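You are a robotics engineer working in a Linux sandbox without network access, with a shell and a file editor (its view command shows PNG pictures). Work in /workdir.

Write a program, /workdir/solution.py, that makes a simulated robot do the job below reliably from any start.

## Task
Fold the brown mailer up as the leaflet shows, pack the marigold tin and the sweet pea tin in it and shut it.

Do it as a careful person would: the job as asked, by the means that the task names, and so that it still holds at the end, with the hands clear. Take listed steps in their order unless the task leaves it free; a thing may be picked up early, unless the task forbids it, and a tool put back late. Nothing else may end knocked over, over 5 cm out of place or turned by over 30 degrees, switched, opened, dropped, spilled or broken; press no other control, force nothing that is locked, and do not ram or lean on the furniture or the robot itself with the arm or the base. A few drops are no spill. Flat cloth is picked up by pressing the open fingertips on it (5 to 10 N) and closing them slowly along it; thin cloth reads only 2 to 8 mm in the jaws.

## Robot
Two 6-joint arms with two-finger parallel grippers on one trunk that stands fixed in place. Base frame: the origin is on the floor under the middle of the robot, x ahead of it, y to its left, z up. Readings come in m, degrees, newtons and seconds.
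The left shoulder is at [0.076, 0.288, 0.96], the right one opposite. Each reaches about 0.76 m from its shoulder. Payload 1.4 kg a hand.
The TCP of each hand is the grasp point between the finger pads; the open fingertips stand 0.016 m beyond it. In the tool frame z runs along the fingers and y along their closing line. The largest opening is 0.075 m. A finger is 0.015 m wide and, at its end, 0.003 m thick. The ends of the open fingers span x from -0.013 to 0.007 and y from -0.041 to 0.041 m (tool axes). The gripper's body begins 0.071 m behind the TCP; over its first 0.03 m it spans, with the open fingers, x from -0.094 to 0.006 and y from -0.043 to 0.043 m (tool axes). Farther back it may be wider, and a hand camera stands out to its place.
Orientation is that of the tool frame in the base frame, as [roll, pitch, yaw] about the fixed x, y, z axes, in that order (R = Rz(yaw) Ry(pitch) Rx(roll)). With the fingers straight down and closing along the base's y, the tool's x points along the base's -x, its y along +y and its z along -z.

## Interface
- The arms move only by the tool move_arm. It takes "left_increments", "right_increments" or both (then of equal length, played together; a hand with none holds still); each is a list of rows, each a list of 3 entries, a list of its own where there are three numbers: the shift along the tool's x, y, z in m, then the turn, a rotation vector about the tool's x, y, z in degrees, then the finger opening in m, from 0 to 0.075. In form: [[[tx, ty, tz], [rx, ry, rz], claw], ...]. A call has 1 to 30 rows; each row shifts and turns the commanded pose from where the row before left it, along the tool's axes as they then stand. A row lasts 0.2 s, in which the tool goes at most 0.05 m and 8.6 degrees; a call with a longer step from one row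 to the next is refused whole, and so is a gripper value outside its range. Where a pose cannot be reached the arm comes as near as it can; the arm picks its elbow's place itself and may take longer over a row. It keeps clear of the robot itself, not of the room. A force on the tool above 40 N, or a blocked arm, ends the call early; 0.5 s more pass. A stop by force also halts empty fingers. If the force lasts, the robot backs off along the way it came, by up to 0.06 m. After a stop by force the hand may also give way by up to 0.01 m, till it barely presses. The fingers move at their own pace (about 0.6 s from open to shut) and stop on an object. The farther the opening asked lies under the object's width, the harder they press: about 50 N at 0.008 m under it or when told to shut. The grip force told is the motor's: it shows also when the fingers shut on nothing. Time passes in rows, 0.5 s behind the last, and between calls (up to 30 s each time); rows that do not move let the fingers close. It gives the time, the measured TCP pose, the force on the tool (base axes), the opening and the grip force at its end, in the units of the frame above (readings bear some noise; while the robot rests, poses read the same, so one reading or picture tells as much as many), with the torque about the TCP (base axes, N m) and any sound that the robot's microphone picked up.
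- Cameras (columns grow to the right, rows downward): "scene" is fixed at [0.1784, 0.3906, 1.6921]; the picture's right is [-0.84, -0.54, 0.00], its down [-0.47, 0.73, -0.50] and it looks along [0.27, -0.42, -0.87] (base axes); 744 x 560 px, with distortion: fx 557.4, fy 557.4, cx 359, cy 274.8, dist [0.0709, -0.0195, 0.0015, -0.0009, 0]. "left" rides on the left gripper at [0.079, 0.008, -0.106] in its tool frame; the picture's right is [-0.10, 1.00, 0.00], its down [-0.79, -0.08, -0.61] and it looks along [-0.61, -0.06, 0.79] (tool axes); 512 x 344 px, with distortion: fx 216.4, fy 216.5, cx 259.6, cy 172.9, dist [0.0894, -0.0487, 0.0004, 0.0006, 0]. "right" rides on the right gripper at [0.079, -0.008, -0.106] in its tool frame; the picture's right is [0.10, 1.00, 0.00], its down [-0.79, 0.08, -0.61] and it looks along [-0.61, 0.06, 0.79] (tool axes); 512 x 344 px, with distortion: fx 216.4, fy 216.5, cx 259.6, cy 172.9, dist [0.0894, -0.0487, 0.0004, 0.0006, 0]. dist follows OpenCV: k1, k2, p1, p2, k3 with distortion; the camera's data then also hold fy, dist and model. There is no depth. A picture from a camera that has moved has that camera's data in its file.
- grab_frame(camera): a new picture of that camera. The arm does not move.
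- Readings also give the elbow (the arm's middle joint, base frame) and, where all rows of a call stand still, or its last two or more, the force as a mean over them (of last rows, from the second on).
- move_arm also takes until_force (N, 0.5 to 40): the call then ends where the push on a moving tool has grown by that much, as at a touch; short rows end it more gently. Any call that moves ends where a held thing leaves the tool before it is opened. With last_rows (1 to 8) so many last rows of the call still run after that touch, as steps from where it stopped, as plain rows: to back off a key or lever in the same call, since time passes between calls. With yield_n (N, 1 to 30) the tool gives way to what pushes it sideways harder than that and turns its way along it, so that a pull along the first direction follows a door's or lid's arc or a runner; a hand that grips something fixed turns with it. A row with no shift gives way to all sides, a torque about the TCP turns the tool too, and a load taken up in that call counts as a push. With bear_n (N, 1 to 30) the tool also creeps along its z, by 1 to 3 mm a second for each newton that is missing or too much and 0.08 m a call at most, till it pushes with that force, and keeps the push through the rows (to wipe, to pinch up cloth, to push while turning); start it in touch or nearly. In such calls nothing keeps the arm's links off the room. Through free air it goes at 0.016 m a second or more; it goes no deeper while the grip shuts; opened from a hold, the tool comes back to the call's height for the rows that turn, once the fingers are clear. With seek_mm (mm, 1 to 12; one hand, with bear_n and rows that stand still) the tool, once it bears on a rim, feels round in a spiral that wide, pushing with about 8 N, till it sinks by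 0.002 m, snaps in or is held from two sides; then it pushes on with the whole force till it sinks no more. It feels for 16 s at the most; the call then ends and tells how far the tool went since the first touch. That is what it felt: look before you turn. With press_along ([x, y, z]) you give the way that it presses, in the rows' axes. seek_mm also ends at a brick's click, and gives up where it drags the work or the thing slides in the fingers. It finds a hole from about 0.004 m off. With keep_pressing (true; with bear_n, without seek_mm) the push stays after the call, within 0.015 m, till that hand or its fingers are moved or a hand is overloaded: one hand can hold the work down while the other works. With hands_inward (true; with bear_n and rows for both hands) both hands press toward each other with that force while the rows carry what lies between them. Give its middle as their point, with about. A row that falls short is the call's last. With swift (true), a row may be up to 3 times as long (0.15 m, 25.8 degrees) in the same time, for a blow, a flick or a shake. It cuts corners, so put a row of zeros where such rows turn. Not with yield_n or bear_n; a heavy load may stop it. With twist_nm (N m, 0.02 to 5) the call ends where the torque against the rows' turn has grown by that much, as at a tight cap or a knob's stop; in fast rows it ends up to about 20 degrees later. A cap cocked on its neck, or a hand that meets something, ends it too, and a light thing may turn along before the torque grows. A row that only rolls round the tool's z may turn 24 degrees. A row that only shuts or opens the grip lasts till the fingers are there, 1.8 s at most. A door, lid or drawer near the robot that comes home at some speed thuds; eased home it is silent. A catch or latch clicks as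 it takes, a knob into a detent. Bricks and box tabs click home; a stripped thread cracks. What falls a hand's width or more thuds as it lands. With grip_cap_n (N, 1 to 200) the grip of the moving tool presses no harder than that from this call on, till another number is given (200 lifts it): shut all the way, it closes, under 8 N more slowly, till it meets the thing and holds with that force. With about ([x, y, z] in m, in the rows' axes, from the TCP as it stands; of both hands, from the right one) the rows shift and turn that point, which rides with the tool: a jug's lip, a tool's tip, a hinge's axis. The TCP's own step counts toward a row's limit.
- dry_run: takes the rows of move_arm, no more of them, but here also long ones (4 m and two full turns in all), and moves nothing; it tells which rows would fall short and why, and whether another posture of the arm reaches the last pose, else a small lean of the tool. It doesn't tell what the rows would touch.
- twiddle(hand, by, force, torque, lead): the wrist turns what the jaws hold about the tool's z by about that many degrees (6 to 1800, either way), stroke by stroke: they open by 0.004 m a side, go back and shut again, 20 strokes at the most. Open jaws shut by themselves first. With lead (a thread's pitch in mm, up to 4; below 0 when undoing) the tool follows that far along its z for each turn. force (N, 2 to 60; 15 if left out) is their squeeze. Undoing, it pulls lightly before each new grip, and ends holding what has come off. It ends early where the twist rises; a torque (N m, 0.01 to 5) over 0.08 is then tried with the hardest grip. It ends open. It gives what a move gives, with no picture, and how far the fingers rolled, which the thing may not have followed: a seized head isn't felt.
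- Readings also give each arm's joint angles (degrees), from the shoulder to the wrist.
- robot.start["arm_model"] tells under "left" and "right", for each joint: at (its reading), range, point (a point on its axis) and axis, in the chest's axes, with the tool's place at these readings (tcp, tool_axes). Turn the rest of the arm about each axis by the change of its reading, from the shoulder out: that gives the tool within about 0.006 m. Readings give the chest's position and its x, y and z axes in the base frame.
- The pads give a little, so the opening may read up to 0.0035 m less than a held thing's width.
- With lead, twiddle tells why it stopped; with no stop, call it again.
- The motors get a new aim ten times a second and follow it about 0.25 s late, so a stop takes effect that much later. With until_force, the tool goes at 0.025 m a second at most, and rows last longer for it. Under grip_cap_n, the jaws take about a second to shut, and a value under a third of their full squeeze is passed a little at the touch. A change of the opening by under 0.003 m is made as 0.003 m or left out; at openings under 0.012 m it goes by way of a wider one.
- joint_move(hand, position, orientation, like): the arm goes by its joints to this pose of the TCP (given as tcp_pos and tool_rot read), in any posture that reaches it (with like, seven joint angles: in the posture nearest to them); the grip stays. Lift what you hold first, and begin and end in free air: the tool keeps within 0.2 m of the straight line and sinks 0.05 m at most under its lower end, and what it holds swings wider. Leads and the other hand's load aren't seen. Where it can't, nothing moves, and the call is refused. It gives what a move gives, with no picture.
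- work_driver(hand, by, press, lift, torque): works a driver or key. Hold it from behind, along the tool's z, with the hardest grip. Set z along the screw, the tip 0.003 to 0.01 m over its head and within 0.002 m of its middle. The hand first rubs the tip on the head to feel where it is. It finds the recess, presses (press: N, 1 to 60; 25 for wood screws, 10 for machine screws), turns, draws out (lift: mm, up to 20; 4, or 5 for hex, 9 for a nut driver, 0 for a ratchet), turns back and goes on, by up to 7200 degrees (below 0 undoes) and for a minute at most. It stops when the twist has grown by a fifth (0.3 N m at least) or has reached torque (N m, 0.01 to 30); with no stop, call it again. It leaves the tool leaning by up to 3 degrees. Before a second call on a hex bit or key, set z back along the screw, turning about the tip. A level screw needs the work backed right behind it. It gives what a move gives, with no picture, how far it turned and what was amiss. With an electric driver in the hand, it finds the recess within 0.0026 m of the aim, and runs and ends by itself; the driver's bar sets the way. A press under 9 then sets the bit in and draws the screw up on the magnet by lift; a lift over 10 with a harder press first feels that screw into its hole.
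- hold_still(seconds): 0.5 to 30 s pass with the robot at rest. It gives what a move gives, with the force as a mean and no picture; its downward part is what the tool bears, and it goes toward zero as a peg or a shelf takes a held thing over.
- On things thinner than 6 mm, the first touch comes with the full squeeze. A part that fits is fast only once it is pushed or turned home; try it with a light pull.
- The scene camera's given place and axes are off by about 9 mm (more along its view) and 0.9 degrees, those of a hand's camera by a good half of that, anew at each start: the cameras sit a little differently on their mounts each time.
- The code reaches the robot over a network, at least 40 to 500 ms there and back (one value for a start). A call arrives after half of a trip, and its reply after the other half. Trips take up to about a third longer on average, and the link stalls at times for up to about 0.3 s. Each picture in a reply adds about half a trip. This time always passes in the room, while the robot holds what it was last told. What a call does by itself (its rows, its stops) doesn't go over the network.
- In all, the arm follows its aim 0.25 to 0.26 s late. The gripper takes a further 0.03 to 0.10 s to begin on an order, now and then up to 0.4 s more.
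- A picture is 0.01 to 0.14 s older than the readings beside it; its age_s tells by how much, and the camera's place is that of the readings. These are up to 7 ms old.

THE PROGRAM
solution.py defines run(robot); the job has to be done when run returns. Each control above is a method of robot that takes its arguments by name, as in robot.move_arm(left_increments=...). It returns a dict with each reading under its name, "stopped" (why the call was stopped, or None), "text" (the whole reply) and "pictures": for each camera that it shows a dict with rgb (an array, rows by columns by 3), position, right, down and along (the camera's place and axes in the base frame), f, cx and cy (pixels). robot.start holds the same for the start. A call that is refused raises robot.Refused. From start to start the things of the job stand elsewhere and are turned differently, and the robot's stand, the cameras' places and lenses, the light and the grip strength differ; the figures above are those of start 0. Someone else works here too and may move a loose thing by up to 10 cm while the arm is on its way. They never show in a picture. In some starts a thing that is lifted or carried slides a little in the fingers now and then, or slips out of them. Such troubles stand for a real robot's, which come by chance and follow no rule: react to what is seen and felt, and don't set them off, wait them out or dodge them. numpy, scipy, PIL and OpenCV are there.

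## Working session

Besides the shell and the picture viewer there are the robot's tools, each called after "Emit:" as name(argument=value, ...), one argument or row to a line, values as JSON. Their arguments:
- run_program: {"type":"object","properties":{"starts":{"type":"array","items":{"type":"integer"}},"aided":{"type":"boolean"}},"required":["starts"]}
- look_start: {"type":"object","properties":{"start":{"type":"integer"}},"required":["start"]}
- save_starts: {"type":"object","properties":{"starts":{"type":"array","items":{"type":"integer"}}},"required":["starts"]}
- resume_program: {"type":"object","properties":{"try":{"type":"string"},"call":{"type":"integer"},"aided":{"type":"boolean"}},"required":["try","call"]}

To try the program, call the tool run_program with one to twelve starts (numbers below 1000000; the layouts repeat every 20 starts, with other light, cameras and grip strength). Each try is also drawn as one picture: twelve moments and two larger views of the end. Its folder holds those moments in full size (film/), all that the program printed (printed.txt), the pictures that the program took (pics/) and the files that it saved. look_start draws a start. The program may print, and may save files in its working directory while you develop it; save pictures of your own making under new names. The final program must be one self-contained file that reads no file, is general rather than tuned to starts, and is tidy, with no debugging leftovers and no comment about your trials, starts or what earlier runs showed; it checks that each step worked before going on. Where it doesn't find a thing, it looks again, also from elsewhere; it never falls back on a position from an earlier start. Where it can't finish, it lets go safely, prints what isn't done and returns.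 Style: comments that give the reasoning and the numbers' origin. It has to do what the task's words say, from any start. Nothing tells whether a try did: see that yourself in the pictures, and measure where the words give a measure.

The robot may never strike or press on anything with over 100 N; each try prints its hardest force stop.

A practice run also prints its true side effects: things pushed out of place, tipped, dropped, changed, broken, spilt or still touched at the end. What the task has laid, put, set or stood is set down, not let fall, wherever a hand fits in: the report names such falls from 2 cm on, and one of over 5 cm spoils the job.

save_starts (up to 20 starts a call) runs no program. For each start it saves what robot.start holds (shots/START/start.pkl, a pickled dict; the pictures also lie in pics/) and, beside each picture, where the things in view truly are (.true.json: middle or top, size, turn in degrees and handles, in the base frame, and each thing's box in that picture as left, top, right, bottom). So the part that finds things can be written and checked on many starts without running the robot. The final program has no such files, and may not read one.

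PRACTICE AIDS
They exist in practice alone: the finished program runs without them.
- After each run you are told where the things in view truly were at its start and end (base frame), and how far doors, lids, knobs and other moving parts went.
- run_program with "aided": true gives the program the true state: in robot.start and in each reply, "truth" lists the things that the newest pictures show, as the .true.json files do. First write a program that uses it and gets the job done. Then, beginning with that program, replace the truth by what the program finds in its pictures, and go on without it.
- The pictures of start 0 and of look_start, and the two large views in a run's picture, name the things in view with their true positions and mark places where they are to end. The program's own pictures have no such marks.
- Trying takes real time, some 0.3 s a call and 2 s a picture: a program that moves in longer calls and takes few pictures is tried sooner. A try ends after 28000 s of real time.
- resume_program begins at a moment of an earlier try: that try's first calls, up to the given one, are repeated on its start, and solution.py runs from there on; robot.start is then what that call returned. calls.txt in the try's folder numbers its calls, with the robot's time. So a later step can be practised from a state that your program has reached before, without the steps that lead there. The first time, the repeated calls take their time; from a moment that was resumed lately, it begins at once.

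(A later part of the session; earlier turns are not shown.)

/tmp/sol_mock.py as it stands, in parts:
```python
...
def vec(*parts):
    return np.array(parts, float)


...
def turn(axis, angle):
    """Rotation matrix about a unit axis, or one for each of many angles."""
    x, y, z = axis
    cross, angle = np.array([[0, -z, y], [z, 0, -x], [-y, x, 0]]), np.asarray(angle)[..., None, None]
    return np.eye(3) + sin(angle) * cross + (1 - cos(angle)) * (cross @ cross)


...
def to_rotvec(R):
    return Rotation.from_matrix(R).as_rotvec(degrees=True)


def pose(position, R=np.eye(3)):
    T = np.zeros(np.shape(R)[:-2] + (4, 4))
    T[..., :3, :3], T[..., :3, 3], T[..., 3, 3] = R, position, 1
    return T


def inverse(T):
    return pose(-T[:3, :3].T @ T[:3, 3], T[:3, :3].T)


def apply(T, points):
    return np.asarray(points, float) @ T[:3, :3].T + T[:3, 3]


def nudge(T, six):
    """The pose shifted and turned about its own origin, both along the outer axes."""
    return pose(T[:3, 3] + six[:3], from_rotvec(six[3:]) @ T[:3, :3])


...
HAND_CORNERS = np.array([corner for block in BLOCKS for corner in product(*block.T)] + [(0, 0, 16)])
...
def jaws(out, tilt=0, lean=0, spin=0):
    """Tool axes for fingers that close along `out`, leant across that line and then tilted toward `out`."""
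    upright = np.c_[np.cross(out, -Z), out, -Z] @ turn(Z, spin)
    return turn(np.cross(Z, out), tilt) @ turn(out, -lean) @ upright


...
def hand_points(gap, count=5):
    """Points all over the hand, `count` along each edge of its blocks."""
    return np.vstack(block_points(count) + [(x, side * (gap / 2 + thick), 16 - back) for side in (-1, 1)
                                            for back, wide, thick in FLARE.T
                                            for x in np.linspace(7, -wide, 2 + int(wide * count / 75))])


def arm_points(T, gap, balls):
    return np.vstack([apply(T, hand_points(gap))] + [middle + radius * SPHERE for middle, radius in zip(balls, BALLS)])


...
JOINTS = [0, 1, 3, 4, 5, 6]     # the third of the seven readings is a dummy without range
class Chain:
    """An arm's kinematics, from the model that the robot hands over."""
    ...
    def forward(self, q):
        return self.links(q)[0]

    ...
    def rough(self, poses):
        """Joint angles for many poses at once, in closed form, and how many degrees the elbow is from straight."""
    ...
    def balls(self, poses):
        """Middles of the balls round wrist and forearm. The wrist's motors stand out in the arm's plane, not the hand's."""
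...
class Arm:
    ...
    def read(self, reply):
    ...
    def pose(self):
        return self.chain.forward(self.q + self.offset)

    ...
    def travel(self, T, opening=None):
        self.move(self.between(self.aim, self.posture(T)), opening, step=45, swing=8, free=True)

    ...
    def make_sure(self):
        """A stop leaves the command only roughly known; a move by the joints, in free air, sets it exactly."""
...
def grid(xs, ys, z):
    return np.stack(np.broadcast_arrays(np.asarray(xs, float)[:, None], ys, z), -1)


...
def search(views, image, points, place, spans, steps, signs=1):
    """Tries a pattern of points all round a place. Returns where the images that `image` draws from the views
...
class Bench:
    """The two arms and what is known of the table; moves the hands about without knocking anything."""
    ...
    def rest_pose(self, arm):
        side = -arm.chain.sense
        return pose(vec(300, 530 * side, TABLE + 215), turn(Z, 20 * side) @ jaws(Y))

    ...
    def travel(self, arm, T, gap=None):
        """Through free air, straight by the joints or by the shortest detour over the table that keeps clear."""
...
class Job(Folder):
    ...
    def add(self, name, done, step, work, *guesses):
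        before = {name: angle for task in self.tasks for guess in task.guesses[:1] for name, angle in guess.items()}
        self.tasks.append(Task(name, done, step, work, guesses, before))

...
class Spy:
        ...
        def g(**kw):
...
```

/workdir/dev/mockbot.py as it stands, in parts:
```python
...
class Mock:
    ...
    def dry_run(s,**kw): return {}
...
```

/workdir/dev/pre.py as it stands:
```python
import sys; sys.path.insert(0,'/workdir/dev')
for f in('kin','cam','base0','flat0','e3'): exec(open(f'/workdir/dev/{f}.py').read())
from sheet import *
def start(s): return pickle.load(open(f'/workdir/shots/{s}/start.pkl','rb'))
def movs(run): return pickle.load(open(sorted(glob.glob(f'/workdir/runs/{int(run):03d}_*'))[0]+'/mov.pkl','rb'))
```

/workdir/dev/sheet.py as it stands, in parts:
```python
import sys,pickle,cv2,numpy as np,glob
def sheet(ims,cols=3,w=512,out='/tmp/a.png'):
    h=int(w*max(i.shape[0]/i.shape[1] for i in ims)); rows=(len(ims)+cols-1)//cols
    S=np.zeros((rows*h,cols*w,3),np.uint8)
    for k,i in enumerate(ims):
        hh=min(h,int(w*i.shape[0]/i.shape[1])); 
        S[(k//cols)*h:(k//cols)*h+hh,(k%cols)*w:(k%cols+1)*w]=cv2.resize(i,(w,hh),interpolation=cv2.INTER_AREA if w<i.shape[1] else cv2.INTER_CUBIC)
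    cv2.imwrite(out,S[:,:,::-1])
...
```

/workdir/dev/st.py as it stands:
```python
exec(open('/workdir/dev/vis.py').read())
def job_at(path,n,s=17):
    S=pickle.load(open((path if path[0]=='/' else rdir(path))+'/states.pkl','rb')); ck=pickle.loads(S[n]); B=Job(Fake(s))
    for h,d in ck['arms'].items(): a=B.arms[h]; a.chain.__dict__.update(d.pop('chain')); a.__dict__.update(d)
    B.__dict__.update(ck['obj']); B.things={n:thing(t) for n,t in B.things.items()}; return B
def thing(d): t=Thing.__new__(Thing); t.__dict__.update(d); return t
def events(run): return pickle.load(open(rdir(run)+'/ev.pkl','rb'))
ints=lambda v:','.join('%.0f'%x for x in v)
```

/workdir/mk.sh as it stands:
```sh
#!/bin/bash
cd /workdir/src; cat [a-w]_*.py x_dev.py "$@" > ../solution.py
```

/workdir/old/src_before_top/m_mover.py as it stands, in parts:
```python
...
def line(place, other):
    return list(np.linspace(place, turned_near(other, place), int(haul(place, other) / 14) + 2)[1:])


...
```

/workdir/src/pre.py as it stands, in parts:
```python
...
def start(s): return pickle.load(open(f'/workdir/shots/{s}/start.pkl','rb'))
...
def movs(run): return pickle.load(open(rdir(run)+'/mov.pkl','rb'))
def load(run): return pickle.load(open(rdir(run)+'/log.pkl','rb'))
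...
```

```bash
cd /workdir; for s in 2 12 19 6; do echo "== $s"; cat runs/080_start$s/story.txt | sed 's/there is no place for the box where the arms can work on it/NOPLACE/; s/the arm would meet the robot.s body/BODY/; s/arm stopped: row [0-9]* (row//' | cut -c1-330 | head -22; done; grep -A8 "rbw" /tmp/mall.txt | grep -E "rfw|rbw" | cut -c1-150 | awk '!a[substr($0,4)]++' | head -24
```

```text
== 2

survey 76 290,260,-85 edge 156 l 797,211,-16 mt 407,-42,0 spt 311,-50,0 b 359,-48,-83 scene 4
76 plif ;l 0 ;1 0.96 li=8 |
97 prif ;l 0 ;3 0.96 ri=7 |
119 prif ;l 0 ;5 0.96 ri=18 |
144 pff ;l 0 ;! the left  20: BODY;short by 0.015 m and 5.0 degrees) ['begin', 'begin', 'come'] ;6 0.96 |
153 pff ;l 0 ;! the left  20: BODY;short by 0.015 m and 5.0 degrees) ['begin', 'begin', 'come'] ;7 0.96 |
162 pff ;l 0 ;! the left  20: BODY;short by 0.015 m and 5.0 degrees) ['begin', 'begin', 'come'] ;8 0.96 |
171 pff ;to 350,150,15 ;l 0 ;11 0.96 ri=14 | slid78 ;l 0 ;13 0.95 f=15 |
211 ptf ;l 0 ;15 0.95 t=14 |
235 rbw ;to 350,150,15 ;l 0 ;18 0.97 | slid54 ;l 10 ;21 0.90 b=93 l=-10 lbe=-42 rbe=-42 |
286 rfw ;to 275,240,-15 ;to 300,240,15 ;to 300,240,15 ;l 24~12 ;! the right  13: BODY;short by 0.004 m and 1.0 degrees) ['arrange', 'bring_to_hand', 'slide_toward'] ;23 0.92 | slid28
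302 rfw ;to 350,240,0 ;to 300,240,-15 ;to 300,240,-15 ;! no hand can slide the box ['arrange', 'bring_to_hand', 'slide_toward'] ;24 0.92 |
309 rfw ;to 350,240,0 ;to 300,240,-15 ;to 300,240,-15 ;l 24~12 ;! the right  14: BODY;short by 0.003 m and 1.0 degrees) ['arrange', 'bring_to_hand', 'slide_toward'] ;26 0.90 | slid19
324 rfw ;to 350,240,0 ;to 300,240,-15 ;to 300,240,-15 ;! no hand can slide the box ['arrange', 'bring_to_hand', 'slide_toward'] ;27 0.89 |
331 rfw ;to 350,240,0 ;to 300,240,-15 ;to 300,240,-15 ;! no hand can slide the box ['arrange', 'bring_to_hand', 'slide_toward'] ;28 0.88 |
338 rfw ;to 350,240,0 ;to 300,240,-15 ;to 300,240,-15 ;! no hand can slide the box ['arrange', 'bring_to_hand', 'slide_toward'] ;29 0.88 |
345 rfw ;to 350,240,0 ;to 300,240,-15 ;to 300,240,-15 ;! no hand can slide the box ['arrange', 'bring_to_hand', 'slide_toward'] ;30 0.89 |
352 rfw ;to 350,240,0 ;to 300,240,-15 ;to 300,240,-15 ;! no hand can slide the box ['arrange', 'bring_to_hand', 'slide_toward'] ;31 0.88 |
STOP 8 attempts to raise the front wall have failed
== 12

survey 82 327,-18,-110 edge 159 l 792,110,4 mt 372,-243,0 spt 434,-312,0 b 403,-274,44 scene 4
82 plif ;to 300,0,-105 ;l 0 ;2 0.97 | ;l 0 ;4 0.94 li=14 |
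128 prif ;r 6 ;6 0.95 ri=8 |
152 pff ;r 0 ;! the right  27: BODY;short by 0.016 m and 2.0 degrees) ['begin', 'begin', 'come'] ;7 0.95 |
161 pff ;r 0 ;! the right  30: BODY;short by 0.016 m and 0.0 degrees) ['begin', 'begin', 'come'] ;8 0.95 |
171 pff ;r 0 ;! the right  27: BODY;short by 0.02 m and 3.0 degrees) ['begin', 'begin', 'come'] ;9 0.95 |
180 pff ;to 300,60,0 ;l 0 ;12 0.96 | ;to 300,60,0 ;l 24 ;! the right  29: BODY;short by 0.008 m and 1.0 degrees) ['arrange', 'bring_to_hand', 'slide_toward'] ;13 0.95 |
210 pff ;to 300,60,0 ;l 24 ;16 0.95 | slid47 ;l 0 ;18 0.96 f=10 |
253 ptf ;l 0 ;20 0.94 t=15 |
274 rbw ;l 10 ;23 0.89 b=90 l=-8 t=12 lbe=-39 rbe=-39 |
303 rfw ;r 10 ;! the right  3: BODY;short by 0.012 m and 0.0 degrees) ['begin', 'begin', 'come'] ;25 0.89 |
321 rfw ;r 0 ;! the right  29: BODY;short by 0.007 m and 0.0 degrees) ['begin', 'begin', 'come'] ;27 0.90 |
339 rfw ;to 350,60,0 ;r 0 ;! the right  30: BODY;short by 0.011 m and 0.0 degrees) ['begin', 'begin', 'come'] ;29 0.89 |
355 rfw ;to 350,60,0 ;r 0 ;! the right  29: BODY;short by 0.01 m and 0.0 degrees) ['begin', 'begin', 'come'] ;31 0.89 |
371 rfw ;to 350,60,0 ;r 0 ;! the right  29: BODY;short by 0.01 m and 0.0 degrees) ['begin', 'begin', 'come'] ;33 0.89 |
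387 rfw ;to 350,60,0 ;r 0 ;! the right  30: BODY;short by 0.01 m and 0.0 degrees) ['begin', 'begin', 'come'] ;35 0.90 |
403 rfw ;to 350,60,0 ;r 0 ;! the right  29: BODY;short by 0.008 m and 0.0 degrees) ['begin', 'begin', 'come'] ;37 0.90 |
419 rfw ;to 350,60,0 ;r 0 ;! the right  30: BODY;short by 0.009 m and 0.0 degrees) ['begin', 'begin', 'come'] ;39 0.89 |
STOP 8 attempts to raise the front wall have failed
== 19

survey 77 460,233,-92 edge 341 l 975,212,0 mt 547,-178,0 spt 550,-86,0 b 548,-136,178 scene 4
77 plif ;l 0 ;1 0.96 li=12 |
103 prif ;l 6 ;3 0.97 ri=13 |
129 pff ;to 475,240,165 ;l 0 ;6 0.96 | slid20 ;l 6 ;8 0.96 f=10 |
173 ptf ;to 525,240,150 ;l 0 ;11 0.97 | slid48 ;to 525,240,150 ;l 0 ;14 0.97 | slid87 ;l 18 ;16 0.97 t=13 |
240 rbw ;to 475,240,165 ;l 0 ;19 0.91 | slid32 ;r 20 ;22 0.67* b=17 l=90 t=-12 | l-15 t+48 rw+10 HELP
291 ptf ;l 6 ;aim 23 0.56/10 12 ;24 0.88 |
317 ptf ;l 6 ;aim 25 0.59/12 9 ;26 0.88 |
341 ptf ;to 525,240,150 ;l 6 ;aim 27 0.58/10 9 ;28 0.88 |
365 ptf ;to 525,240,150 ;l 6 ;aim 29 0.23/39 0 ;30 0.88 |
388 ptf ;to 525,240,150 ;l 6 ;aim 31 0.60/13 10 ;32 0.88 |
408 ptf ;to 525,240,150 ;l 6 ;aim 33 0.63/15 10 ;34 0.87 |
434 ptf ;to 525,240,150 ;l 6 ;36 0.88 |
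STOP 8 attempts to prise the tuck flap have failed
== 6

STOP the marigold tin is nowhere to be seen
140 rbw ;to 400,90,15 ;l 24 ;to 400,90,15 ;l 0 ;l 0
180 rfw ;to 400,120,15 ;l 0 ;r 10
135 rbw ;to 375,330,165 ;l 0 ;r 0
163 rfw ;to 425,150,-60 ;to 375,60,165 ;to 375,60,165 ;! no hand can slide the box ['arrange', 'bring_to_hand', 'slide_toward']
149 rbw ;r 0
164 rfw ;to 450,150,-45 ;to 325,90,165 ;to 325,90,165 ;! no hand can slide the box ['arrange', 'bring_to_hand', 'slide_toward']
166 rfw ;to 425,300,-45 ;to 375,60,165 ;to 375,60,165 ;! no hand can slide the box ['arrange', 'bring_to_hand', 'slide_toward']
139 rbw ;to 300,90,0 ;l 0 ;l 0
166 rfw ;r 10
135 rbw ;l 10
150 rfw ;to 325,150,0 ;r 0~5
133 rbw ;to 325,90,0 ;l 0 ;l 10
150 rbw ;to 325,300,-180 ;l 0 ;r 0
176 rfw ;to 450,120,-60 ;to 450,120,-60 ;to 450,120,-60 ;! no hand can slide the box ['arrange', 'bring_to_hand', 'slide_toward']
151 rbw ;to 325,270,-180 ;l 0 ;r 0
178 rfw ;to 425,90,-60 ;to 425,90,-60 ;to 425,90,-60 ;! no hand can slide the box ['arrange', 'bring_to_hand', 'slide_toward']
139 rbw ;to 425,270,165 ;l 0 ;r 0
169 rfw ;to 450,60,-60 ;to 450,60,-60 ;to 450,60,-60 ;! no hand can slide the box ['arrange', 'bring_to_hand', 'slide_toward']
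147 rbw ;to 375,150,15 ;l 0 ;l 0
152 rfw ;r 0
```

```bash
cd /workdir; cat src/pre.py | cut -c1-250; sed -n 16p src/x_dev.py | cut -c200-; python3 - <<'EOF'
exec(open('/workdir/dev/st.py').read())
M=movs('080_start17')
m=[m for m in M if 'meet the robot' in str(m)][0]
for k,v in m.items(): print(k, str(v)[:700] if k not in('cmd','aim','truth') else '')
EOF
head -c 600 runs/080_start17/calls.txt
```

```text
import sys,glob,json; sys.path.insert(0,'/workdir/dev')
for f in sorted(glob.glob('/workdir/src/[a-w]_*.py'))+['/workdir/src/x_dev.py']: exec(compile(open(f).read(),f,'exec'))
from sheet import sheet
def start(s): return pickle.load(open(f'/workdir/shots/{s}/start.pkl','rb'))
def rdir(run): return sorted(glob.glob(f'/workdir/runs/{int(run):03d}_*'))[0] if str(run).isdigit() else sorted(glob.glob(f'/workdir/runs/{run}*'))[0]
def movs(run): return pickle.load(open(rdir(run)+'/mov.pkl','rb'))
def load(run): return pickle.load(open(rdir(run)+'/log.pkl','rb'))
class Fake:
    def __init__(s,n): s.start=start(n)
def truths(s):
    T={}
    for f in glob.glob(f'/workdir/shots/{s}/pics/*.true.json'):
        t=json.load(open(f))
        for x in (t if isinstance(t,list) else t.get('things',t)): T[x['name']]=x
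    return T
def true_box(T): m=T['brown mailer']; return placed(m['centre'][0]*1e3,m['centre'][1]*1e3,m['yaw'])
:a.aim.copy() for h,a in s.arms.items()},way={h:a.way.copy() for h,a in s.arms.items()},r={k:v for k,v in r.items() if k not in('truth','text','pictures')}))
n 551
name move_arm
kw {}
hand ['left']
cmd 
aim 
way {'left': array([ 1.,  1.,  1., -1., -1.,  1.]), 'right': array([-1., -1.,  1.,  1.,  1., -1.])}
r {'stopped': None, 't': 1418.7, 'left_tcp_pos': [0.3145, 0.2516, 0.791], 'left_tool_rot': [-125.4, 8.6, -148.6], 'left_wrist_force': [2.2, 3.0, -2.3], 'left_torque': [0.03, 0.04, -0.07], 'left_opening': 0.0, 'left_grasp_force': 37.6, 'left_joint angles': [-21.6, 23.1, 0.0, 153.6, -18.1, 37.9, 15.9], 'left_elbow': [0.1751, 0.3462, 1.2029], 'left hand out of reach, approached as far as the arm can': "row 25 (row 25: the arm would meet the robot's body; short by 0.011 m and 2.0 degrees)", 'right_tcp_pos': [0.3777, 0.0293, 0.7602], 'right_tool_rot': [176.7, 23.2, -164.8], 'right_wrist_force': [0.8, -0.1, 9.5], 'right_torque': [-0.02, 0.01, 0.0], 'right_opening': 0.0, 'right_grasp_force': 36.0, 'r
1 0.1 s grab_frame
2 5.0 s move_arm
3 5.9 s joint_move
4 9.6 s move_arm
5 10.5 s joint_move
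6 13.3 s move_arm
7 13.5 s grab_frame
8 13.8 s grab_frame
9 16.7 s move_arm
10 23.6 s move_arm
11 23.7 s grab_frame
12 27.9 s move_arm
13 28.1 s grab_frame
14 35.2 s move_arm
15 38.9 s move_arm
16 39.1 s grab_frame
17 42.5 s move_arm
18 42.7 s grab_frame
19 49.9 s move_arm
20 54.8 s move_arm
21 55.0 s grab_frame
22 62.3 s move_arm
23 63.7 s move_arm
24 63.9 s grab_frame
25 70.9 s move_arm
26 72.5 s move_arm
27 72.7 s grab_frame
28 79.8 s move_arm
29 82.9 s move_arm
30 83.1 s grab_frame
31 89.9 s move_ar
```

```bash
cd /workdir; cat > /tmp/t.py <<'EOF'
exec(open('/workdir/dev/st.py').read())
import re
rows=[]
for d in sorted(glob.glob('/workdir/runs/08*')):
    s=int(d.split('start')[1]); M=movs(d.split('/')[-1]); ch={h:Chain(start(s),h) for h in('left','right')}; seen=set()
    for m in M:
        r=m['r']; k=[k for k in r if 'out of reach' in k]
        if not k or 'meet the robot' not in r[k[0]]: continue
        h=k[0].split()[0]; o='left' if h=='right' else 'right'
        q=np.array(r[h+'_joint angles'])[JOINTS]; key=(h,tuple(np.round(q/8)))
        if key in seen: continue
        seen.add(key)
        T=ch[h].forward(q); To=ch[o].forward(np.array(r[o+'_joint angles'])[JOINTS])
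        hp=apply(T,hand_points(1000*r[h+'_opening'])); b=ch[h].balls(T); bo=ch[o].balls(To)
        dd=cdist(arm_points(T,0,b),arm_points(To,0,bo)).min()
        rear=hp[hp[:,0].argmin()]
        print(s,m['n'],h[0],'q',ints(q),'tcp',ints(T[:3,3]),'rear',ints(rear),'balls',ints(b[0]),ints(b[1]),ints(b[2]),'other %.0f'%dd,re.search(r'short by (.*)\)',r[k[0]])[1].replace(' and','').replace('degrees',''))
EOF
python3 /tmp/t.py
```

```text
0 460 r q 56,23,118,25,120,58 tcp 305,-28,819 rear 156,-33,869 balls 276,21,994 294,48,1002 241,-31,1054 other 259 0.015 m 0.0 
0 591 r q -5,27,158,-38,42,26 tcp 311,-183,783 rear 170,-248,812 balls 317,-321,910 345,-323,928 239,-315,947 other 193 0.013 m 0.0 
0 686 l q 27,22,146,-20,81,33 tcp 320,110,757 rear 183,122,834 balls 330,160,937 355,148,954 262,196,977 other 369 0.004 m 1.0 
0 702 l q 27,22,147,-20,82,34 tcp 318,111,758 rear 181,122,834 balls 328,161,938 353,148,955 259,197,977 other 370 0.004 m 1.0 
0 734 l q 42,25,140,-18,97,57 tcp 319,44,758 rear 174,64,816 balls 307,79,938 328,61,956 249,131,977 other 330 0.004 m 1.0 
0 767 l q 45,31,128,-12,90,48 tcp 322,-8,758 rear 185,5,835 balls 326,33,939 346,13,957 271,88,977 other 307 0.003 m 1.0 
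0 1130 r q 40,12,149,-24,78,16 tcp 288,-43,806 rear 158,-125,841 balls 285,-109,982 303,-93,1005 221,-163,1005 other 162 0.002 m 4.0 
1 10 l q -54,40,115,77,63,17 tcp 217,370,863 rear 156,405,889 balls 245,555,881 256,571,855 263,580,962 other 580 0.004 m 2.0 
12 153 r q 63,31,104,44,94,-9 tcp 228,-10,817 rear 163,2,860 balls 247,74,984 262,103,985 226,32,1057 other 214 0.016 m 2.0 
12 162 r q 66,33,96,50,95,-8 tcp 220,12,834 rear 155,23,877 balls 235,100,1000 248,130,1000 217,58,1073 other 181 0.016 m 0.0 
12 201 r q 33,12,141,27,69,92 tcp 209,-82,816 rear 159,-45,935 balls 299,-143,957 327,-125,957 261,-169,1030 other 358 0.008 m 1.0 
12 309 r q 26,27,155,-51,62,61 tcp 307,-54,797 rear 167,-113,841 balls 308,-177,932 328,-168,957 232,-215,947 other 70 0.012 m 0.0 
12 326 r q 22,28,151,-38,51,54 tcp 293,-64,794 rear 168,-142,850 balls 329,-192,922 353,-182,943 254,-222,950 other 87 0.007 m 0.0 
17 551 l q -22,23,154,-18,38,16 tcp 315,252,791 rear 168,294,828 balls 308,398,909 337,409,921 244,373,962 other 185 0.011 m 2.0 
17 696 l q 17,21,148,-16,75,20 tcp 320,159,752 rear 185,177,831 balls 341,212,931 369,203,946 271,234,976 other 384 0.003 m 1.0 
17 712 l q 17,20,150,-17,76,21 tcp 312,165,752 rear 177,180,832 balls 333,215,932 361,207,947 262,237,977 other 388 0.003 m 1.0 
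17 715 l q 16,14,151,-10,76,20 tcp 303,173,766 rear 170,186,850 balls 328,221,946 357,213,960 259,242,994 other 396 0.006 m 0.0 
17 792 l q 42,29,134,-12,97,55 tcp 329,38,749 rear 186,58,812 balls 323,64,931 345,44,948 267,114,974 other 319 0.003 m 1.0 
17 868 l q 8,18,155,-22,78,26 tcp 315,209,751 rear 173,234,814 balls 322,262,931 350,257,947 248,272,975 other 406 0.003 m 1.0 
2 145 l q 34,-0,148,30,92,-48 tcp 228,236,808 rear 163,232,854 balls 265,164,975 292,146,976 225,190,1048 other 400 0.015 m 5.0 
2 291 r q 61,54,84,36,69,104 tcp 206,162,761 rear 148,182,880 balls 303,130,903 319,159,907 277,85,973 other 220 0.004 m 1.0 
2 314 r q 59,50,91,33,69,104 tcp 212,138,759 rear 154,162,878 balls 307,104,903 324,132,906 280,60,972 other 232 0.003 m 1.0 
9 757 r q 57,30,136,-31,100,14 tcp 296,28,763 rear 163,-55,782 balls 252,-6,943 265,14,966 207,-76,964 other 289 0.005 m 1.0 
9 772 l q 64,25,114,39,92,-43 tcp 234,32,815 rear 160,-44,914 balls 232,-47,984 247,-76,985 210,-3,1056 other 231 0.012 m 0.0 
```

```bash
cd /workdir; cat > src/t2.py <<'EOF'
def run(robot):
    rng=np.random.default_rng(1); B=Bench(robot); out=[]
    for h,a in B.arms.items():
        a.travel(B.rest_pose(a))
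    for h,n in(('left',520),('right',130)):
        a=B.arms[h]; sd=1 if h=='left' else -1
        a.travel(pose(vec(380,200*sd,900),jaws(Y))); a.make_sure()
        k=0
        while k<n:
            R=jaws(turn(Z,rng.uniform(0,360))@X,rng.uniform(0,70),0,rng.uniform(0,360)); T=pose(vec(300,sd*rng.uniform(-100,450),745+abs(rng.normal(0,70))),R)
            T[0,3]+=215-apply(T,HAND_CORNERS)[:,0].min(); P=np.array([nudge(T,vec(-4*j,0,0,0,0,0)) for j in range(29)])
            q,bend=a.chain.rough(P); sl=np.minimum(q-a.chain.limits[:,0],a.chain.limits[:,1]-q).min(1); ok=np.cumprod((sl>3)&(bend>25)).sum()
            if ok<14 or abs(q[0,5]-a.q[5])>150: continue
            k+=1; P=P[:ok]; rows=[]; last=a.command
            for Q in P: d=inverse(last)@Q; last=Q; rows.append([(d[:3,3]/1e3).tolist(),to_rotvec(d[:3,:3]).tolist(),0.0])
            try: r=robot.dry_run(**{h+'_increments':rows}); out.append((h,P,r['text']))
            except robot.Refused as e: out.append((h,P,'REF '+str(e)))
        a.travel(B.rest_pose(a))
    pickle.dump(out,open('probe.pkl','wb')); print(out[0][2][:500])
EOF
./mk.sh t2.py
```

```text
(no output)
```

Emit:
run_program(
  starts=[0],
  aided=true,
)

```text
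start 0: the program ran to its end; ended at 288 s after 658 calls; force stops 0; side effects: none; picture: runs/081_start0/film.png
truly, at the start (base frame, m): brown mailer middle [0.374, 0.116, 0.741], turned -60.0 degrees; marigold tin middle [0.531, -0.302, 0.764], turned 38.0 degrees; brown mailer inside top [0.378, 0.118, 0.742], turned -60.0 degrees; sweet pea tin middle [0.469, -0.234, 0.764], turned 47.0 degrees; brown mailer front wall middle [0.306, 0.077, 0.741], turned to 0.0 degrees (shut 90.0, open 0.0); brown mailer right front ear middle [0.36, -0.015, 0.741], turned to -0.0 degrees (shut 90.0, open 0.0); brown mailer left front ear middle [0.254, 0.17, 0.741], turned to -0.0 degrees (shut 90.0, open 0.0); brown mailer right outer wall middle [0.43, 0.019, 0.741], turned to -0.0 degrees (shut 90.0, open 0.0); brown mailer left outer wall middle [0.319, 0.213, 0.741], turned to -0.0 degrees (shut 90.0, open 0.0); brown mailer back wall middle [0.443, 0.156, 0.741], turned to -0.0 degrees (shut 90.0, open 0.0); brown mailer right wall top middle [0.444, -0.006, 0.741], turned to 0.0 degrees (shut 90.0, open 0.0); brown mailer left wall top middle [0.304, 0.238, 0.741], turned to 0.0 degrees (shut 90.0, open 0.0); brown mailer right back ear middle [0.495, 0.062, 0.741], turned to 0.0 degrees (shut 90.0, open 0.0); brown mailer right inner wall middle [0.458, -0.03, 0.741], turned to 0.0 degrees (shut 90.0, open 0.0); brown mailer left back ear middle [0.389, 0.247, 0.741], turned to 0.0 degrees (shut 90.0, open 0.0); brown mailer left inner wall middle [0.291, 0.262, 0.741], turned to 0.0 degrees (shut 90.0, open 0.0)
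truly, at the end (base frame, m): brown mailer middle [0.374, 0.116, 0.741], turned -60.0 degrees; marigold tin middle [0.531, -0.302, 0.764], turned 38.0 degrees; brown mailer inside top [0.378, 0.118, 0.742], turned -60.0 degrees; sweet pea tin middle [0.469, -0.234, 0.764], turned 47.0 degrees; brown mailer left inner wall middle [0.291, 0.262, 0.741], turned to 0.0 degrees (shut 90.0, open 0.0); brown mailer left wall top middle [0.304, 0.238, 0.741], turned to 0.0 degrees (shut 90.0, open 0.0); brown mailer left back ear middle [0.389, 0.247, 0.741], turned to 0.0 degrees (shut 90.0, open 0.0); brown mailer left lid wing middle [0.465, 0.279, 0.741], turned to 0.0 degrees (shut 90.0, open 0.0); brown mailer left outer wall middle [0.319, 0.213, 0.741], turned to -0.0 degrees (shut 90.0, open 0.0); seed tin board middle [0.5, -0.268, 0.745], turned 42.0 degrees; brown mailer left front ear middle [0.254, 0.17, 0.741], turned to -0.0 degrees (shut 90.0, open 0.0)
truly, parts that move: brown mailer front wall turns from 90 (shut) to 0 (open) degrees: 0 at the start, 0 to 0 on the way, 0 at the end; brown mailer right front ear turns from 90 (shut) to 0 (open) degrees: -0 at the start, -0 to -0 on the way, -0 at the end; brown mailer left front ear turns from 90 (shut) to 0 (open) degrees: -0 at the start, -0 to -0 on the way, -0 at the end; brown mailer right outer wall turns from 90 (shut) to 0 (open) degrees: -0 at the start, -0 to -0 on the way, -0 at the end; brown mailer left outer wall turns from 90 (shut) to 0 (open) degrees: -0 at the start, -0 to -0 on the way, -0 at the end; brown mailer back wall turns from 90 (shut) to 0 (open) degrees: -0 at the start, -0 to -0 on the way, -0 at the end; brown mailer right wall top turns from 90 (shut) to 0 (open) degrees: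 0 at the start, 0 to 0 on the way, 0 at the end; brown mailer left wall top turns from 90 (shut) to 0 (open) degrees: 0 at the start, 0 to 0 on the way, 0 at the end
every row is in reach
```

```bash
cd /workdir; cat > /tmp/t.py <<'EOF'
exec(open('/workdir/dev/st.py').read())
from collections import Counter
O=pickle.load(open('runs/081_start0/probe.pkl','rb'))
C=Counter(re.sub(r'[0-9.]+','#',t)[:110] for _,_,t in O)
for k,v in C.most_common(8): print(v,repr(k))
print([t for _,_,t in O if 'meet' in t][3][:700])
EOF
python3 /tmp/t.py
```

```text
161 'every row is in reach'
29 "left hand would fall short: row #, #, #, #, #, #, #, #, #, #, #, #, #, # (row #: the arm would meet the robot'"
27 "left hand would fall short: row #, #, #, #, #, #, #, #, # (row #: the arm would meet the robot's body; short b"
25 'left hand would fall short: row #, #, #, #, #, #, #, #, #, #, #, #, #, #, # (row #: the arm would meet the rob'
24 "left hand would fall short: row #, #, #, #, #, #, #, #, #, #, #, #, # (row #: the arm would meet the robot's b"
22 "left hand would fall short: row #, #, #, #, #, #, #, #, #, # (row #: the arm would meet the robot's body; shor"
22 "left hand would fall short: row # (row #: the arm would meet the robot's body; short by # m and # degrees; no "
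22 'left hand would fall short: row #, #, #, #, #, #, #, #, #, #, #, #, #, #, #, # (row #: the arm would meet the '
left hand would fall short: row 10, 11, 12, 13, 14, 15, 16, 17, 18, 19, 20, 21, 22, 23, 24, 25, 26, 27, 28, 29 (row 10: the arm would meet the robot's body; short by 0.006 m and 0.0 degrees; no clear posture reaches the last pose from here)
```

```bash
cd /workdir; cat > /tmp/g.py <<'EOF'
exec(open('/workdir/dev/st.py').read())
O=pickle.load(open('runs/081_start0/probe.pkl','rb'))
ch={h:Chain(start(0),h) for h in('left','right')}
Bd=[];Ok=[];other=0
for h,P,t in O:
    m=re.search(r'\(row (\d+): the arm would meet the robot.s body; short by ([0-9.]+) m',t)
    if m and int(m[1])>1:
        k=int(m[1])-1; Bd.append((h,nudge(P[k],vec(2,0,0,0,0,0)),float(m[2])*1e3))
    elif 'every row' in t: Ok.append((h,P[-1]))
    else: other+=1
BT=np.array([b[1] for b in Bd]); OT=np.array([b[1] for b in Ok])
EOF
cat > /tmp/t.py <<'EOF'
exec(open('/tmp/g.py').read())
print(len(Bd),len(Ok),other,'short',np.percentile([b[2] for b in Bd],[5,50,95]))
def dist(P,x0=160,z0=817,z1=878):
    d=np.stack([P[...,0]-x0,np.maximum(z0-P[...,2],P[...,2]-z1)],-1); return np.linalg.norm(np.maximum(d,0),axis=-1)+np.minimum(d.max(-1),0)
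hp=hand_points(0,7)
def hd(Ts): 
    d=dist(hp@Ts[:,:3,:3].transpose(0,2,1)+Ts[:,None,:3,3]); return d.min(1),hp[d.argmin(1)]
d,p=hd(BT); print('boundary dist pct',np.percentile(d,[0,5,25,50,75,95,100]))
print('ok',np.percentile(hd(OT)[0],[0,5,25,50,75,95,100]))
from collections import defaultdict
G=defaultdict(list)
for x,q in zip(d,p): G[tuple(np.round(vec(q[0]/25,abs(q[1])/25,q[2]/25)).astype(int)*25)].append(x)
for k,v in sorted(G.items(),key=lambda kv:-len(kv[1]))[:16]: print(ints(k),len(v),np.percentile(v,[0,25,50,75,100]))
EOF
python3 /tmp/t.py
```

```text
488 161 1 short [3. 5. 7.]
boundary dist pct [-30.4 -22.3  -5.9   5.   18.   34.2  60.8]
ok [-30.5 -30.4 -21.7  -2.6  16.6  41.7  81.5]
100,25,-125 78 [-21.7  -7.    1.    4.9  17.8]
100,25,-100 76 [-30.1 -17.1  -3.    6.5  40.2]
0,50,-75 47 [-14.7  15.6  21.   25.2  40.4]
-100,50,-75 41 [-3. 13. 17. 21. 33.]
75,25,-100 35 [-30.4 -20.8  -7.8   1.8  25.9]
0,0,25 30 [-16.2  15.2  20.9  28.8  60.8]
-100,50,-100 25 [-5.3  5.  12.8 17.  37.6]
0,25,-50 18 [14.4 16.8 22.2 26.  45.1]
-100,25,-50 16 [-13.   -2.3   4.1  11.8  26.5]
0,0,0 12 [-16.7  16.3  26.   41.1  46.3]
100,0,-100 11 [-24.3 -21.9 -10.3   4.8  27.3]
-75,25,-200 10 [-27.  -21.2 -13.7   0.9  33. ]
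0,25,-200 10 [-22.1 -18.1 -10.7   4.   29. ]
0,0,-25 8 [ 1.3 16.6 25.4 32.9 49. ]
-75,25,-50 8 [ 8.6 11.  28.7 39.  49.5]
75,25,-125 8 [-6.1  4.  10.7 15.1 23.6]
```

```bash
cd /workdir; cat > /tmp/t.py <<'EOF'
exec(open('/tmp/g.py').read())
import matplotlib; matplotlib.use('Agg'); import matplotlib.pyplot as plt
hp=hand_points(0,5)
fig,ax=plt.subplots(1,3,figsize=(15,5))
# occupancy of points that were free
A=np.vstack([apply(T,hp) for T in np.vstack([BT,OT])]); A[:,1]=abs(A[:,1]); A=A[A[:,0]<230]
for a,(lo,hi) in zip(ax[:2],((0,200),(200,420))):
    s=(A[:,1]>=lo)&(A[:,1]<hi); a.plot(A[s,0],A[s,2],',k',alpha=.5); a.set_title('|y| %d-%d'%(lo,hi)); a.grid(); a.set_xlim(90,230); a.set_ylim(730,1100)
s=(A[:,2]>830)&(A[:,2]<875); ax[2].plot(A[s,0],A[s,1],',k'); ax[2].grid()
plt.tight_layout(); plt.savefig('/tmp/a.png',dpi=75)
EOF
python3 /tmp/t.py 2>&1 | tail -2
```

```text
    ^^^^^^^^^^^^^^^^^
ModuleNotFoundError: No module named 'matplotlib'
```

```bash
cd /workdir; cat > /tmp/t.py <<'EOF'
exec(open('/tmp/g.py').read())
hp=hand_points(0,6)
A=np.vstack([apply(T,hp) for T in np.vstack([BT,OT])]); A[:,1]=abs(A[:,1]); A=A[A[:,0]<230]
def panel(P,y0,y1,title):
    im=np.full((420,300,3),255,np.uint8); k=400/(y1-y0)
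    for x in range(100,231,20): cv2.line(im,(int((x-90)*2),0),(int((x-90)*2),400),(200,200,255)); cv2.putText(im,str(x),(int((x-90)*2)-12,415),0,.35,(0,0,0))
    for y in range(y0,y1,50): cv2.line(im,(0,int(400-(y-y0)*k)),(300,int(400-(y-y0)*k)),(200,200,255)); cv2.putText(im,str(y),(0,int(400-(y-y0)*k)),0,.35,(0,0,0))
    u=np.clip((P[:,0]-90)*2,0,299).astype(int); v=np.clip(400-(P[:,1]-y0)*k,0,399).astype(int); im[v,u]=0; cv2.putText(im,title,(40,12),0,.45,(255,0,0)); return im
ims=[panel(A[(A[:,1]>=lo)&(A[:,1]<hi)][:,[0,2]],700,1100,'xz y %d-%d'%(lo,hi)) for lo,hi in((0,180),(180,380),(380,600))]+[panel(A[(A[:,2]>825)&(A[:,2]<875)][:,:2],0,600,'xy')]
cv2.imwrite('/tmp/a.png',np.hstack(ims))
EOF
python3 /tmp/t.py 2>&1 | tail -2
```

```text
(no output)
```

View /tmp/a.png

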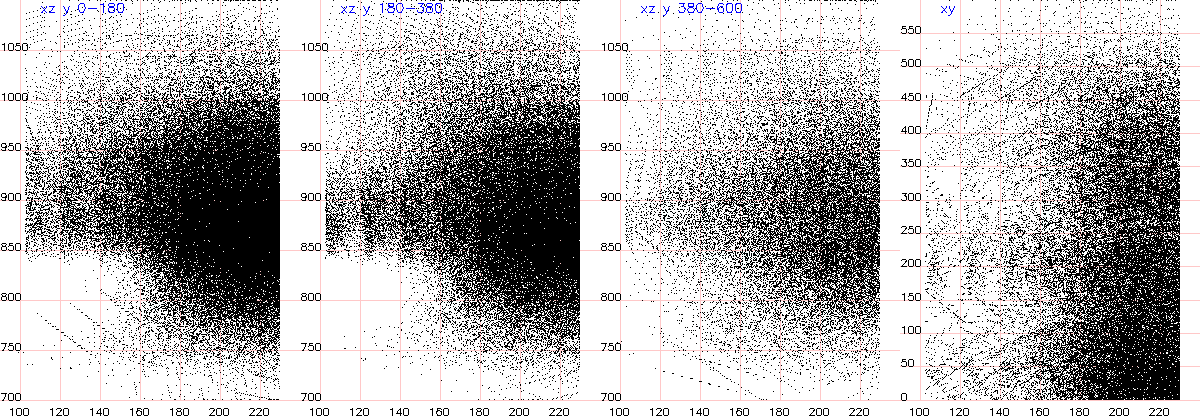

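```bash
cd /workdir; cat > /tmp/t.py <<'EOF'
exec(open('/tmp/g.py').read())
def dist(P,x0,z0,y0):
    d=np.stack([P[...,0]-x0,P[...,2]-z0,abs(P[...,1])-y0],-1); return np.linalg.norm(np.maximum(d,0),axis=-1)+np.minimum(d.max(-1),0)
hp=hand_points(0,7)
def hd(Ts,*b):
    d=dist(hp@Ts[:,:3,:3].transpose(0,2,1)+Ts[:,None,:3,3],*b); return d.min(1),hp[d.argmin(1)]
f=lambda x:np.r_[hd(BT,*x[:3])[0]-x[3],np.minimum(hd(OT,*x[:3])[0]-x[3],0)]
x=least_squares(f,[140,820,400,15],loss='soft_l1',f_scale=3).x; print(x); d,p=hd(BT,*x[:3]); d-=x[3]
print('boundary',np.percentile(d,[0,5,25,50,75,95,100]),'ok',np.percentile(hd(OT,*x[:3])[0]-x[3],[0,5,25]))
G=defaultdict(list)
for e,q in zip(d,p): G[tuple(np.round(vec(q[0]/25,abs(q[1])/25,q[2]/25)).astype(int)*25)].append(e)
for k,v in sorted(G.items(),key=lambda kv:-len(kv[1]))[:14]: print(ints(k),len(v),np.percentile(v,[0,25,50,75,100]))
for e,(h,T,_),q in zip(d,Bd,p):
    if e>22: print('%.0f'%e,h,'tcp',ints(T[:3,3]),'q',ints(ch[h].rough(T)[0]),'pt',ints(q))
EOF
python3 /tmp/t.py 2>&1 | head -50
```

```text
[ 359.6 1025.4  606.4 -185.7]
boundary [-61.5 -26.1  -8.9   1.2  13.4  22.9  64. ] ok [-74.5 -14.1   1. ]
0,0,25 120 [-61.5  -9.3   2.9  15.   64. ]
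100,25,-100 67 [-60.4 -15.7  -8.7  -3.9  46.4]
0,50,-75 53 [-27.    0.9   3.9   9.5  24.2]
100,25,-125 42 [-36.9 -16.  -10.1  -8.9  28.6]
-100,50,-75 38 [-18.6  -0.9   3.1   7.1  18.5]
0,25,-50 34 [-23.8   9.4  17.   20.4  44.3]
-100,50,-100 17 [-25.7 -16.2  -8.8  -1.3   7.1]
-100,25,-50 14 [-2.7  7.5 16.4 20.3 51.7]
-50,50,-75 9 [ 7.3 13.8 18.3 18.8 26. ]
0,0,-25 9 [-7.4 17.1 19.6 24.2 25.9]
-75,25,-200 8 [-32.9 -32.5 -15.5  -8.3  19.1]
100,0,-100 8 [-9.7 -9.4 -8.5 -5.   6.7]
0,25,-25 8 [-24.    3.2  14.9  21.   22. ]
-75,25,-50 7 [-3.2 14.2 17.4 22.2 49.8]
24 left tcp 208,258,853 q -8,-26,156,50,83,99 pt -18,5,-2
44 left tcp 254,278,853 q 32,-15,152,27,122,5 pt 7,-25,-49
24 left tcp 210,437,841 q -51,-8,145,35,91,50 pt -6,10,-17
24 left tcp 203,354,871 q -33,-23,148,54,94,79 pt -6,2,16
46 left tcp 274,293,899 q -8,-48,161,21,75,-8 pt 97,23,-90
23 left tcp 203,73,846 q 60,20,113,52,88,-18 pt 7,-5,-2
52 left tcp 163,260,915 q -28,-2,140,72,64,17 pt -94,25,-49
55 left tcp 223,305,911 q -15,-19,137,57,76,-1 pt 7,2,16
22 left tcp 147,24,878 q 54,19,112,58,45,-66 pt 7,2,16
24 left tcp 208,300,854 q -15,-39,160,46,62,-79 pt 7,-10,-17
26 left tcp 205,247,861 q -3,-29,155,53,55,-105 pt -6,-5,-2
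23 left tcp 225,-46,815 q 65,38,91,50,81,-51 pt -34,-25,-41
26 left tcp 285,-73,860 q 61,21,148,-50,80,-84 pt -60,-43,-71
22 left tcp 223,228,807 q 31,-4,151,30,85,-61 pt -65,-25,-41
50 left tcp 159,239,911 q -14,6,137,72,62,7 pt -83,25,-49
25 left tcp 224,68,796 q 59,25,120,36,90,-30 pt 7,-25,-49
64 left tcp 173,272,921 q 25,-28,138,80,112,108 pt 7,-2,16
22 left tcp 250,-91,772 q 57,35,115,4,58,-65 pt -83,-25,-49
22 left tcp 218,84,820 q 43,1,146,16,60,-65 pt -14,-25,-41
24 left tcp 239,143,813 q 57,7,141,22,109,-16 pt 7,-25,-49
24 left tcp 236,267,842 q 23,-40,166,33,117,99 pt 7,25,-41
28 left tcp 252,105,833 q 46,-11,158,3,76,-80 pt -44,-25,-41
23 left tcp 219,448,811 q -31,1,146,33,90,-96 pt 7,-25,-41
23 left tcp 204,444,793 q -23,28,129,50,102,-79 pt -6,-2,16
22 left tcp 203,426,863 q -15,-4,141,55,105,-100 pt 7,-2,16
23 left tcp 203,323,870 q 33,12,139,59,119,-26 pt 7,-2,16
25 left tcp 211,298,799 q 2,-1,151,28,94,12 pt 7,25,-49
24 right tcp 229,-140,793 q 50,15,135,30,89,-43 pt 7,43,-71
26 right tcp 213,-228,842 q 36,-19,153,36,90,-45 pt 7,10,-17
22 right tcp 209,-39,839 q 49,4,138,27,85,103 pt 7,-10,-17
25 right tcp 221,-234,847 q -2,-25,158,41,80,101 pt -44,-15,-28
24 right tcp 231,-262,813 q 1,-17,160,28,93,82 pt 7,-25,-49
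29 right tcp 351,-399,768 q -51,49,149,-59,28,45 pt 97,-23,-122
```

```bash
cd /workdir; cat > /tmp/t.py <<'EOF'
exec(open('/tmp/g.py').read())
hp=hand_points(0,7)
def dist(P,x):
    d=np.stack([P[...,0]-x[0],P[...,2]-x[1],x[2]-P[...,2],abs(P[...,1])-x[3]],-1); d=np.stack([d[...,0],np.maximum(d[...,1],d[...,2]),d[...,3]],-1)
    slab=np.linalg.norm(np.maximum(d,0),axis=-1)+np.minimum(d.max(-1),0)
    return slab
def hd(Ts,x):
    d=dist(hp@Ts[:,:3,:3].transpose(0,2,1)+Ts[:,None,:3,3],x); return d.min(1),hp[d.argmin(1)]
best=None
for x0 in(130,145,160):
  for z0 in(810,825,840,860,880):
    for z1 in(600,780,800):
        d=hd(BT,(x0,z0,z1,700))[0]; m=np.median(d); s=np.percentile(abs(d-m),70)
        if best is None or s<best[0]: best=(s,x0,z0,z1,m)
print(best)
f=lambda x:np.r_[hd(BT,[*x[:3],700])[0]-x[3],np.minimum(hd(OT,[*x[:3],700])[0]-x[3],0)]
x=least_squares(f,[*best[1:4],best[4]],loss='cauchy',f_scale=5,bounds=([100,780,500,0],[180,900,830,45])).x; print(x); d,p=hd(BT,[*x[:3],700]); d-=x[3]
print('boundary',np.percentile(d,[0,5,25,50,75,95,100]),'ok',np.percentile(hd(OT,[*x[:3],700])[0]-x[3],[0,5,25]))
G=defaultdict(list)
for e,q in zip(d,p): G[tuple(np.round(vec(q[0]/25,abs(q[1])/25,q[2]/25)).astype(int)*25)].append(e)
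for k,v in sorted(G.items(),key=lambda kv:-len(kv[1]))[:12]: print(ints(k),len(v),np.percentile(v,[0,25,50,75,100]))
n=0
for e,(h,T,_),q in zip(d,Bd,p):
    if e>20 and n<22: n+=1; A=apply(T,hp); c=np.hypot(A[:,0]-76,abs(A[:,1])-288); print('%.0f'%e,h[0],'tcp',ints(T[:3,3]),'q',ints(ch[h].rough(T)[0]),'col %.0f z %.0f'%(c.min(),A[c.argmin(),2]))
EOF
python3 /tmp/t.py 2>&1 | head -50
```

```text
(np.float64(17.462949694398233), 160, 860, 800, np.float64(8.999999999999986))
[180.  818.5 830.    9.5]
boundary [-3.7 -3.6 -2.8  2.4 11.  25.  75.9] ok [-3.7 -3.6 -0.5]
0,50,-75 58 [-3.7 -1.4  2.2  7.9 30. ]
0,25,-50 48 [-3.5  1.4  7.5 12.9 58.5]
0,0,25 48 [-3.6  6.6 14.2 24.  75.9]
100,25,-100 46 [-3.7 -3.5 -2.8  1.5 58.1]
0,0,-25 29 [-3.3  4.5 13.1 17.7 23.3]
-100,25,-50 23 [-2.8  5.6  9.7 19.2 67.2]
0,25,-25 22 [-3.4  0.9  4.7 13.9 24.5]
-75,25,-50 19 [-1.9 10.9 16.7 20.  31.7]
-100,50,-75 18 [-3.4 -2.9 -1.1  3.6 10.3]
75,25,-100 16 [-3.7 -3.5 -3.   4.5 11. ]
0,0,0 14 [-3.3 -1.3  5.3 10.7 19.9]
75,25,-125 14 [-3.7 -3.4 -2.7 -0.4  6.8]
22 l tcp 282,38,834 q 66,28,111,46,110,-88 col 241 z 997
21 l tcp 208,258,853 q -8,-26,156,50,83,99 col 75 z 916
30 l tcp 247,-52,820 q 57,17,144,-29,66,-59 col 215 z 933
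59 l tcp 254,278,853 q 32,-15,152,27,122,5 col 39 z 920
27 l tcp 167,412,870 q -24,-3,138,54,115,20 col 54 z 955
22 l tcp 219,351,820 q 9,-7,154,31,104,-53 col 100 z 912
27 l tcp 245,-8,806 q 66,22,122,16,97,-32 col 213 z 892
23 l tcp 223,370,834 q -47,10,137,48,76,46 col 132 z 952
32 l tcp 203,354,871 q -33,-23,148,54,94,79 col 98 z 971
58 l tcp 274,293,899 q -8,-48,161,21,75,-8 col 41 z 911
67 l tcp 163,260,915 q -28,-2,140,72,64,17 col 37 z 1046
24 l tcp 251,167,785 q 37,2,153,9,80,-64 col 132 z 976
32 l tcp 261,72,818 q 59,18,123,34,95,-63 col 233 z 914
76 l tcp 223,305,911 q -15,-19,137,57,76,-1 col 37 z 1021
34 l tcp 147,24,878 q 54,19,112,58,45,-66 col 200 z 895
24 l tcp 208,300,854 q -15,-39,160,46,62,-79 col 60 z 1059
31 l tcp 190,391,875 q -38,26,116,74,86,-2 col 127 z 1005
27 l tcp 205,247,861 q -3,-29,155,53,55,-105 col 68 z 1053
22 l tcp 225,-46,815 q 65,38,91,50,81,-51 col 196 z 878
25 l tcp 185,257,755 q 13,47,122,60,71,-78 col 98 z 747
28 l tcp 228,328,755 q -43,68,107,73,70,69 col 143 z 748
41 l tcp 285,-73,860 q 61,21,148,-50,80,-84 col 217 z 935
```

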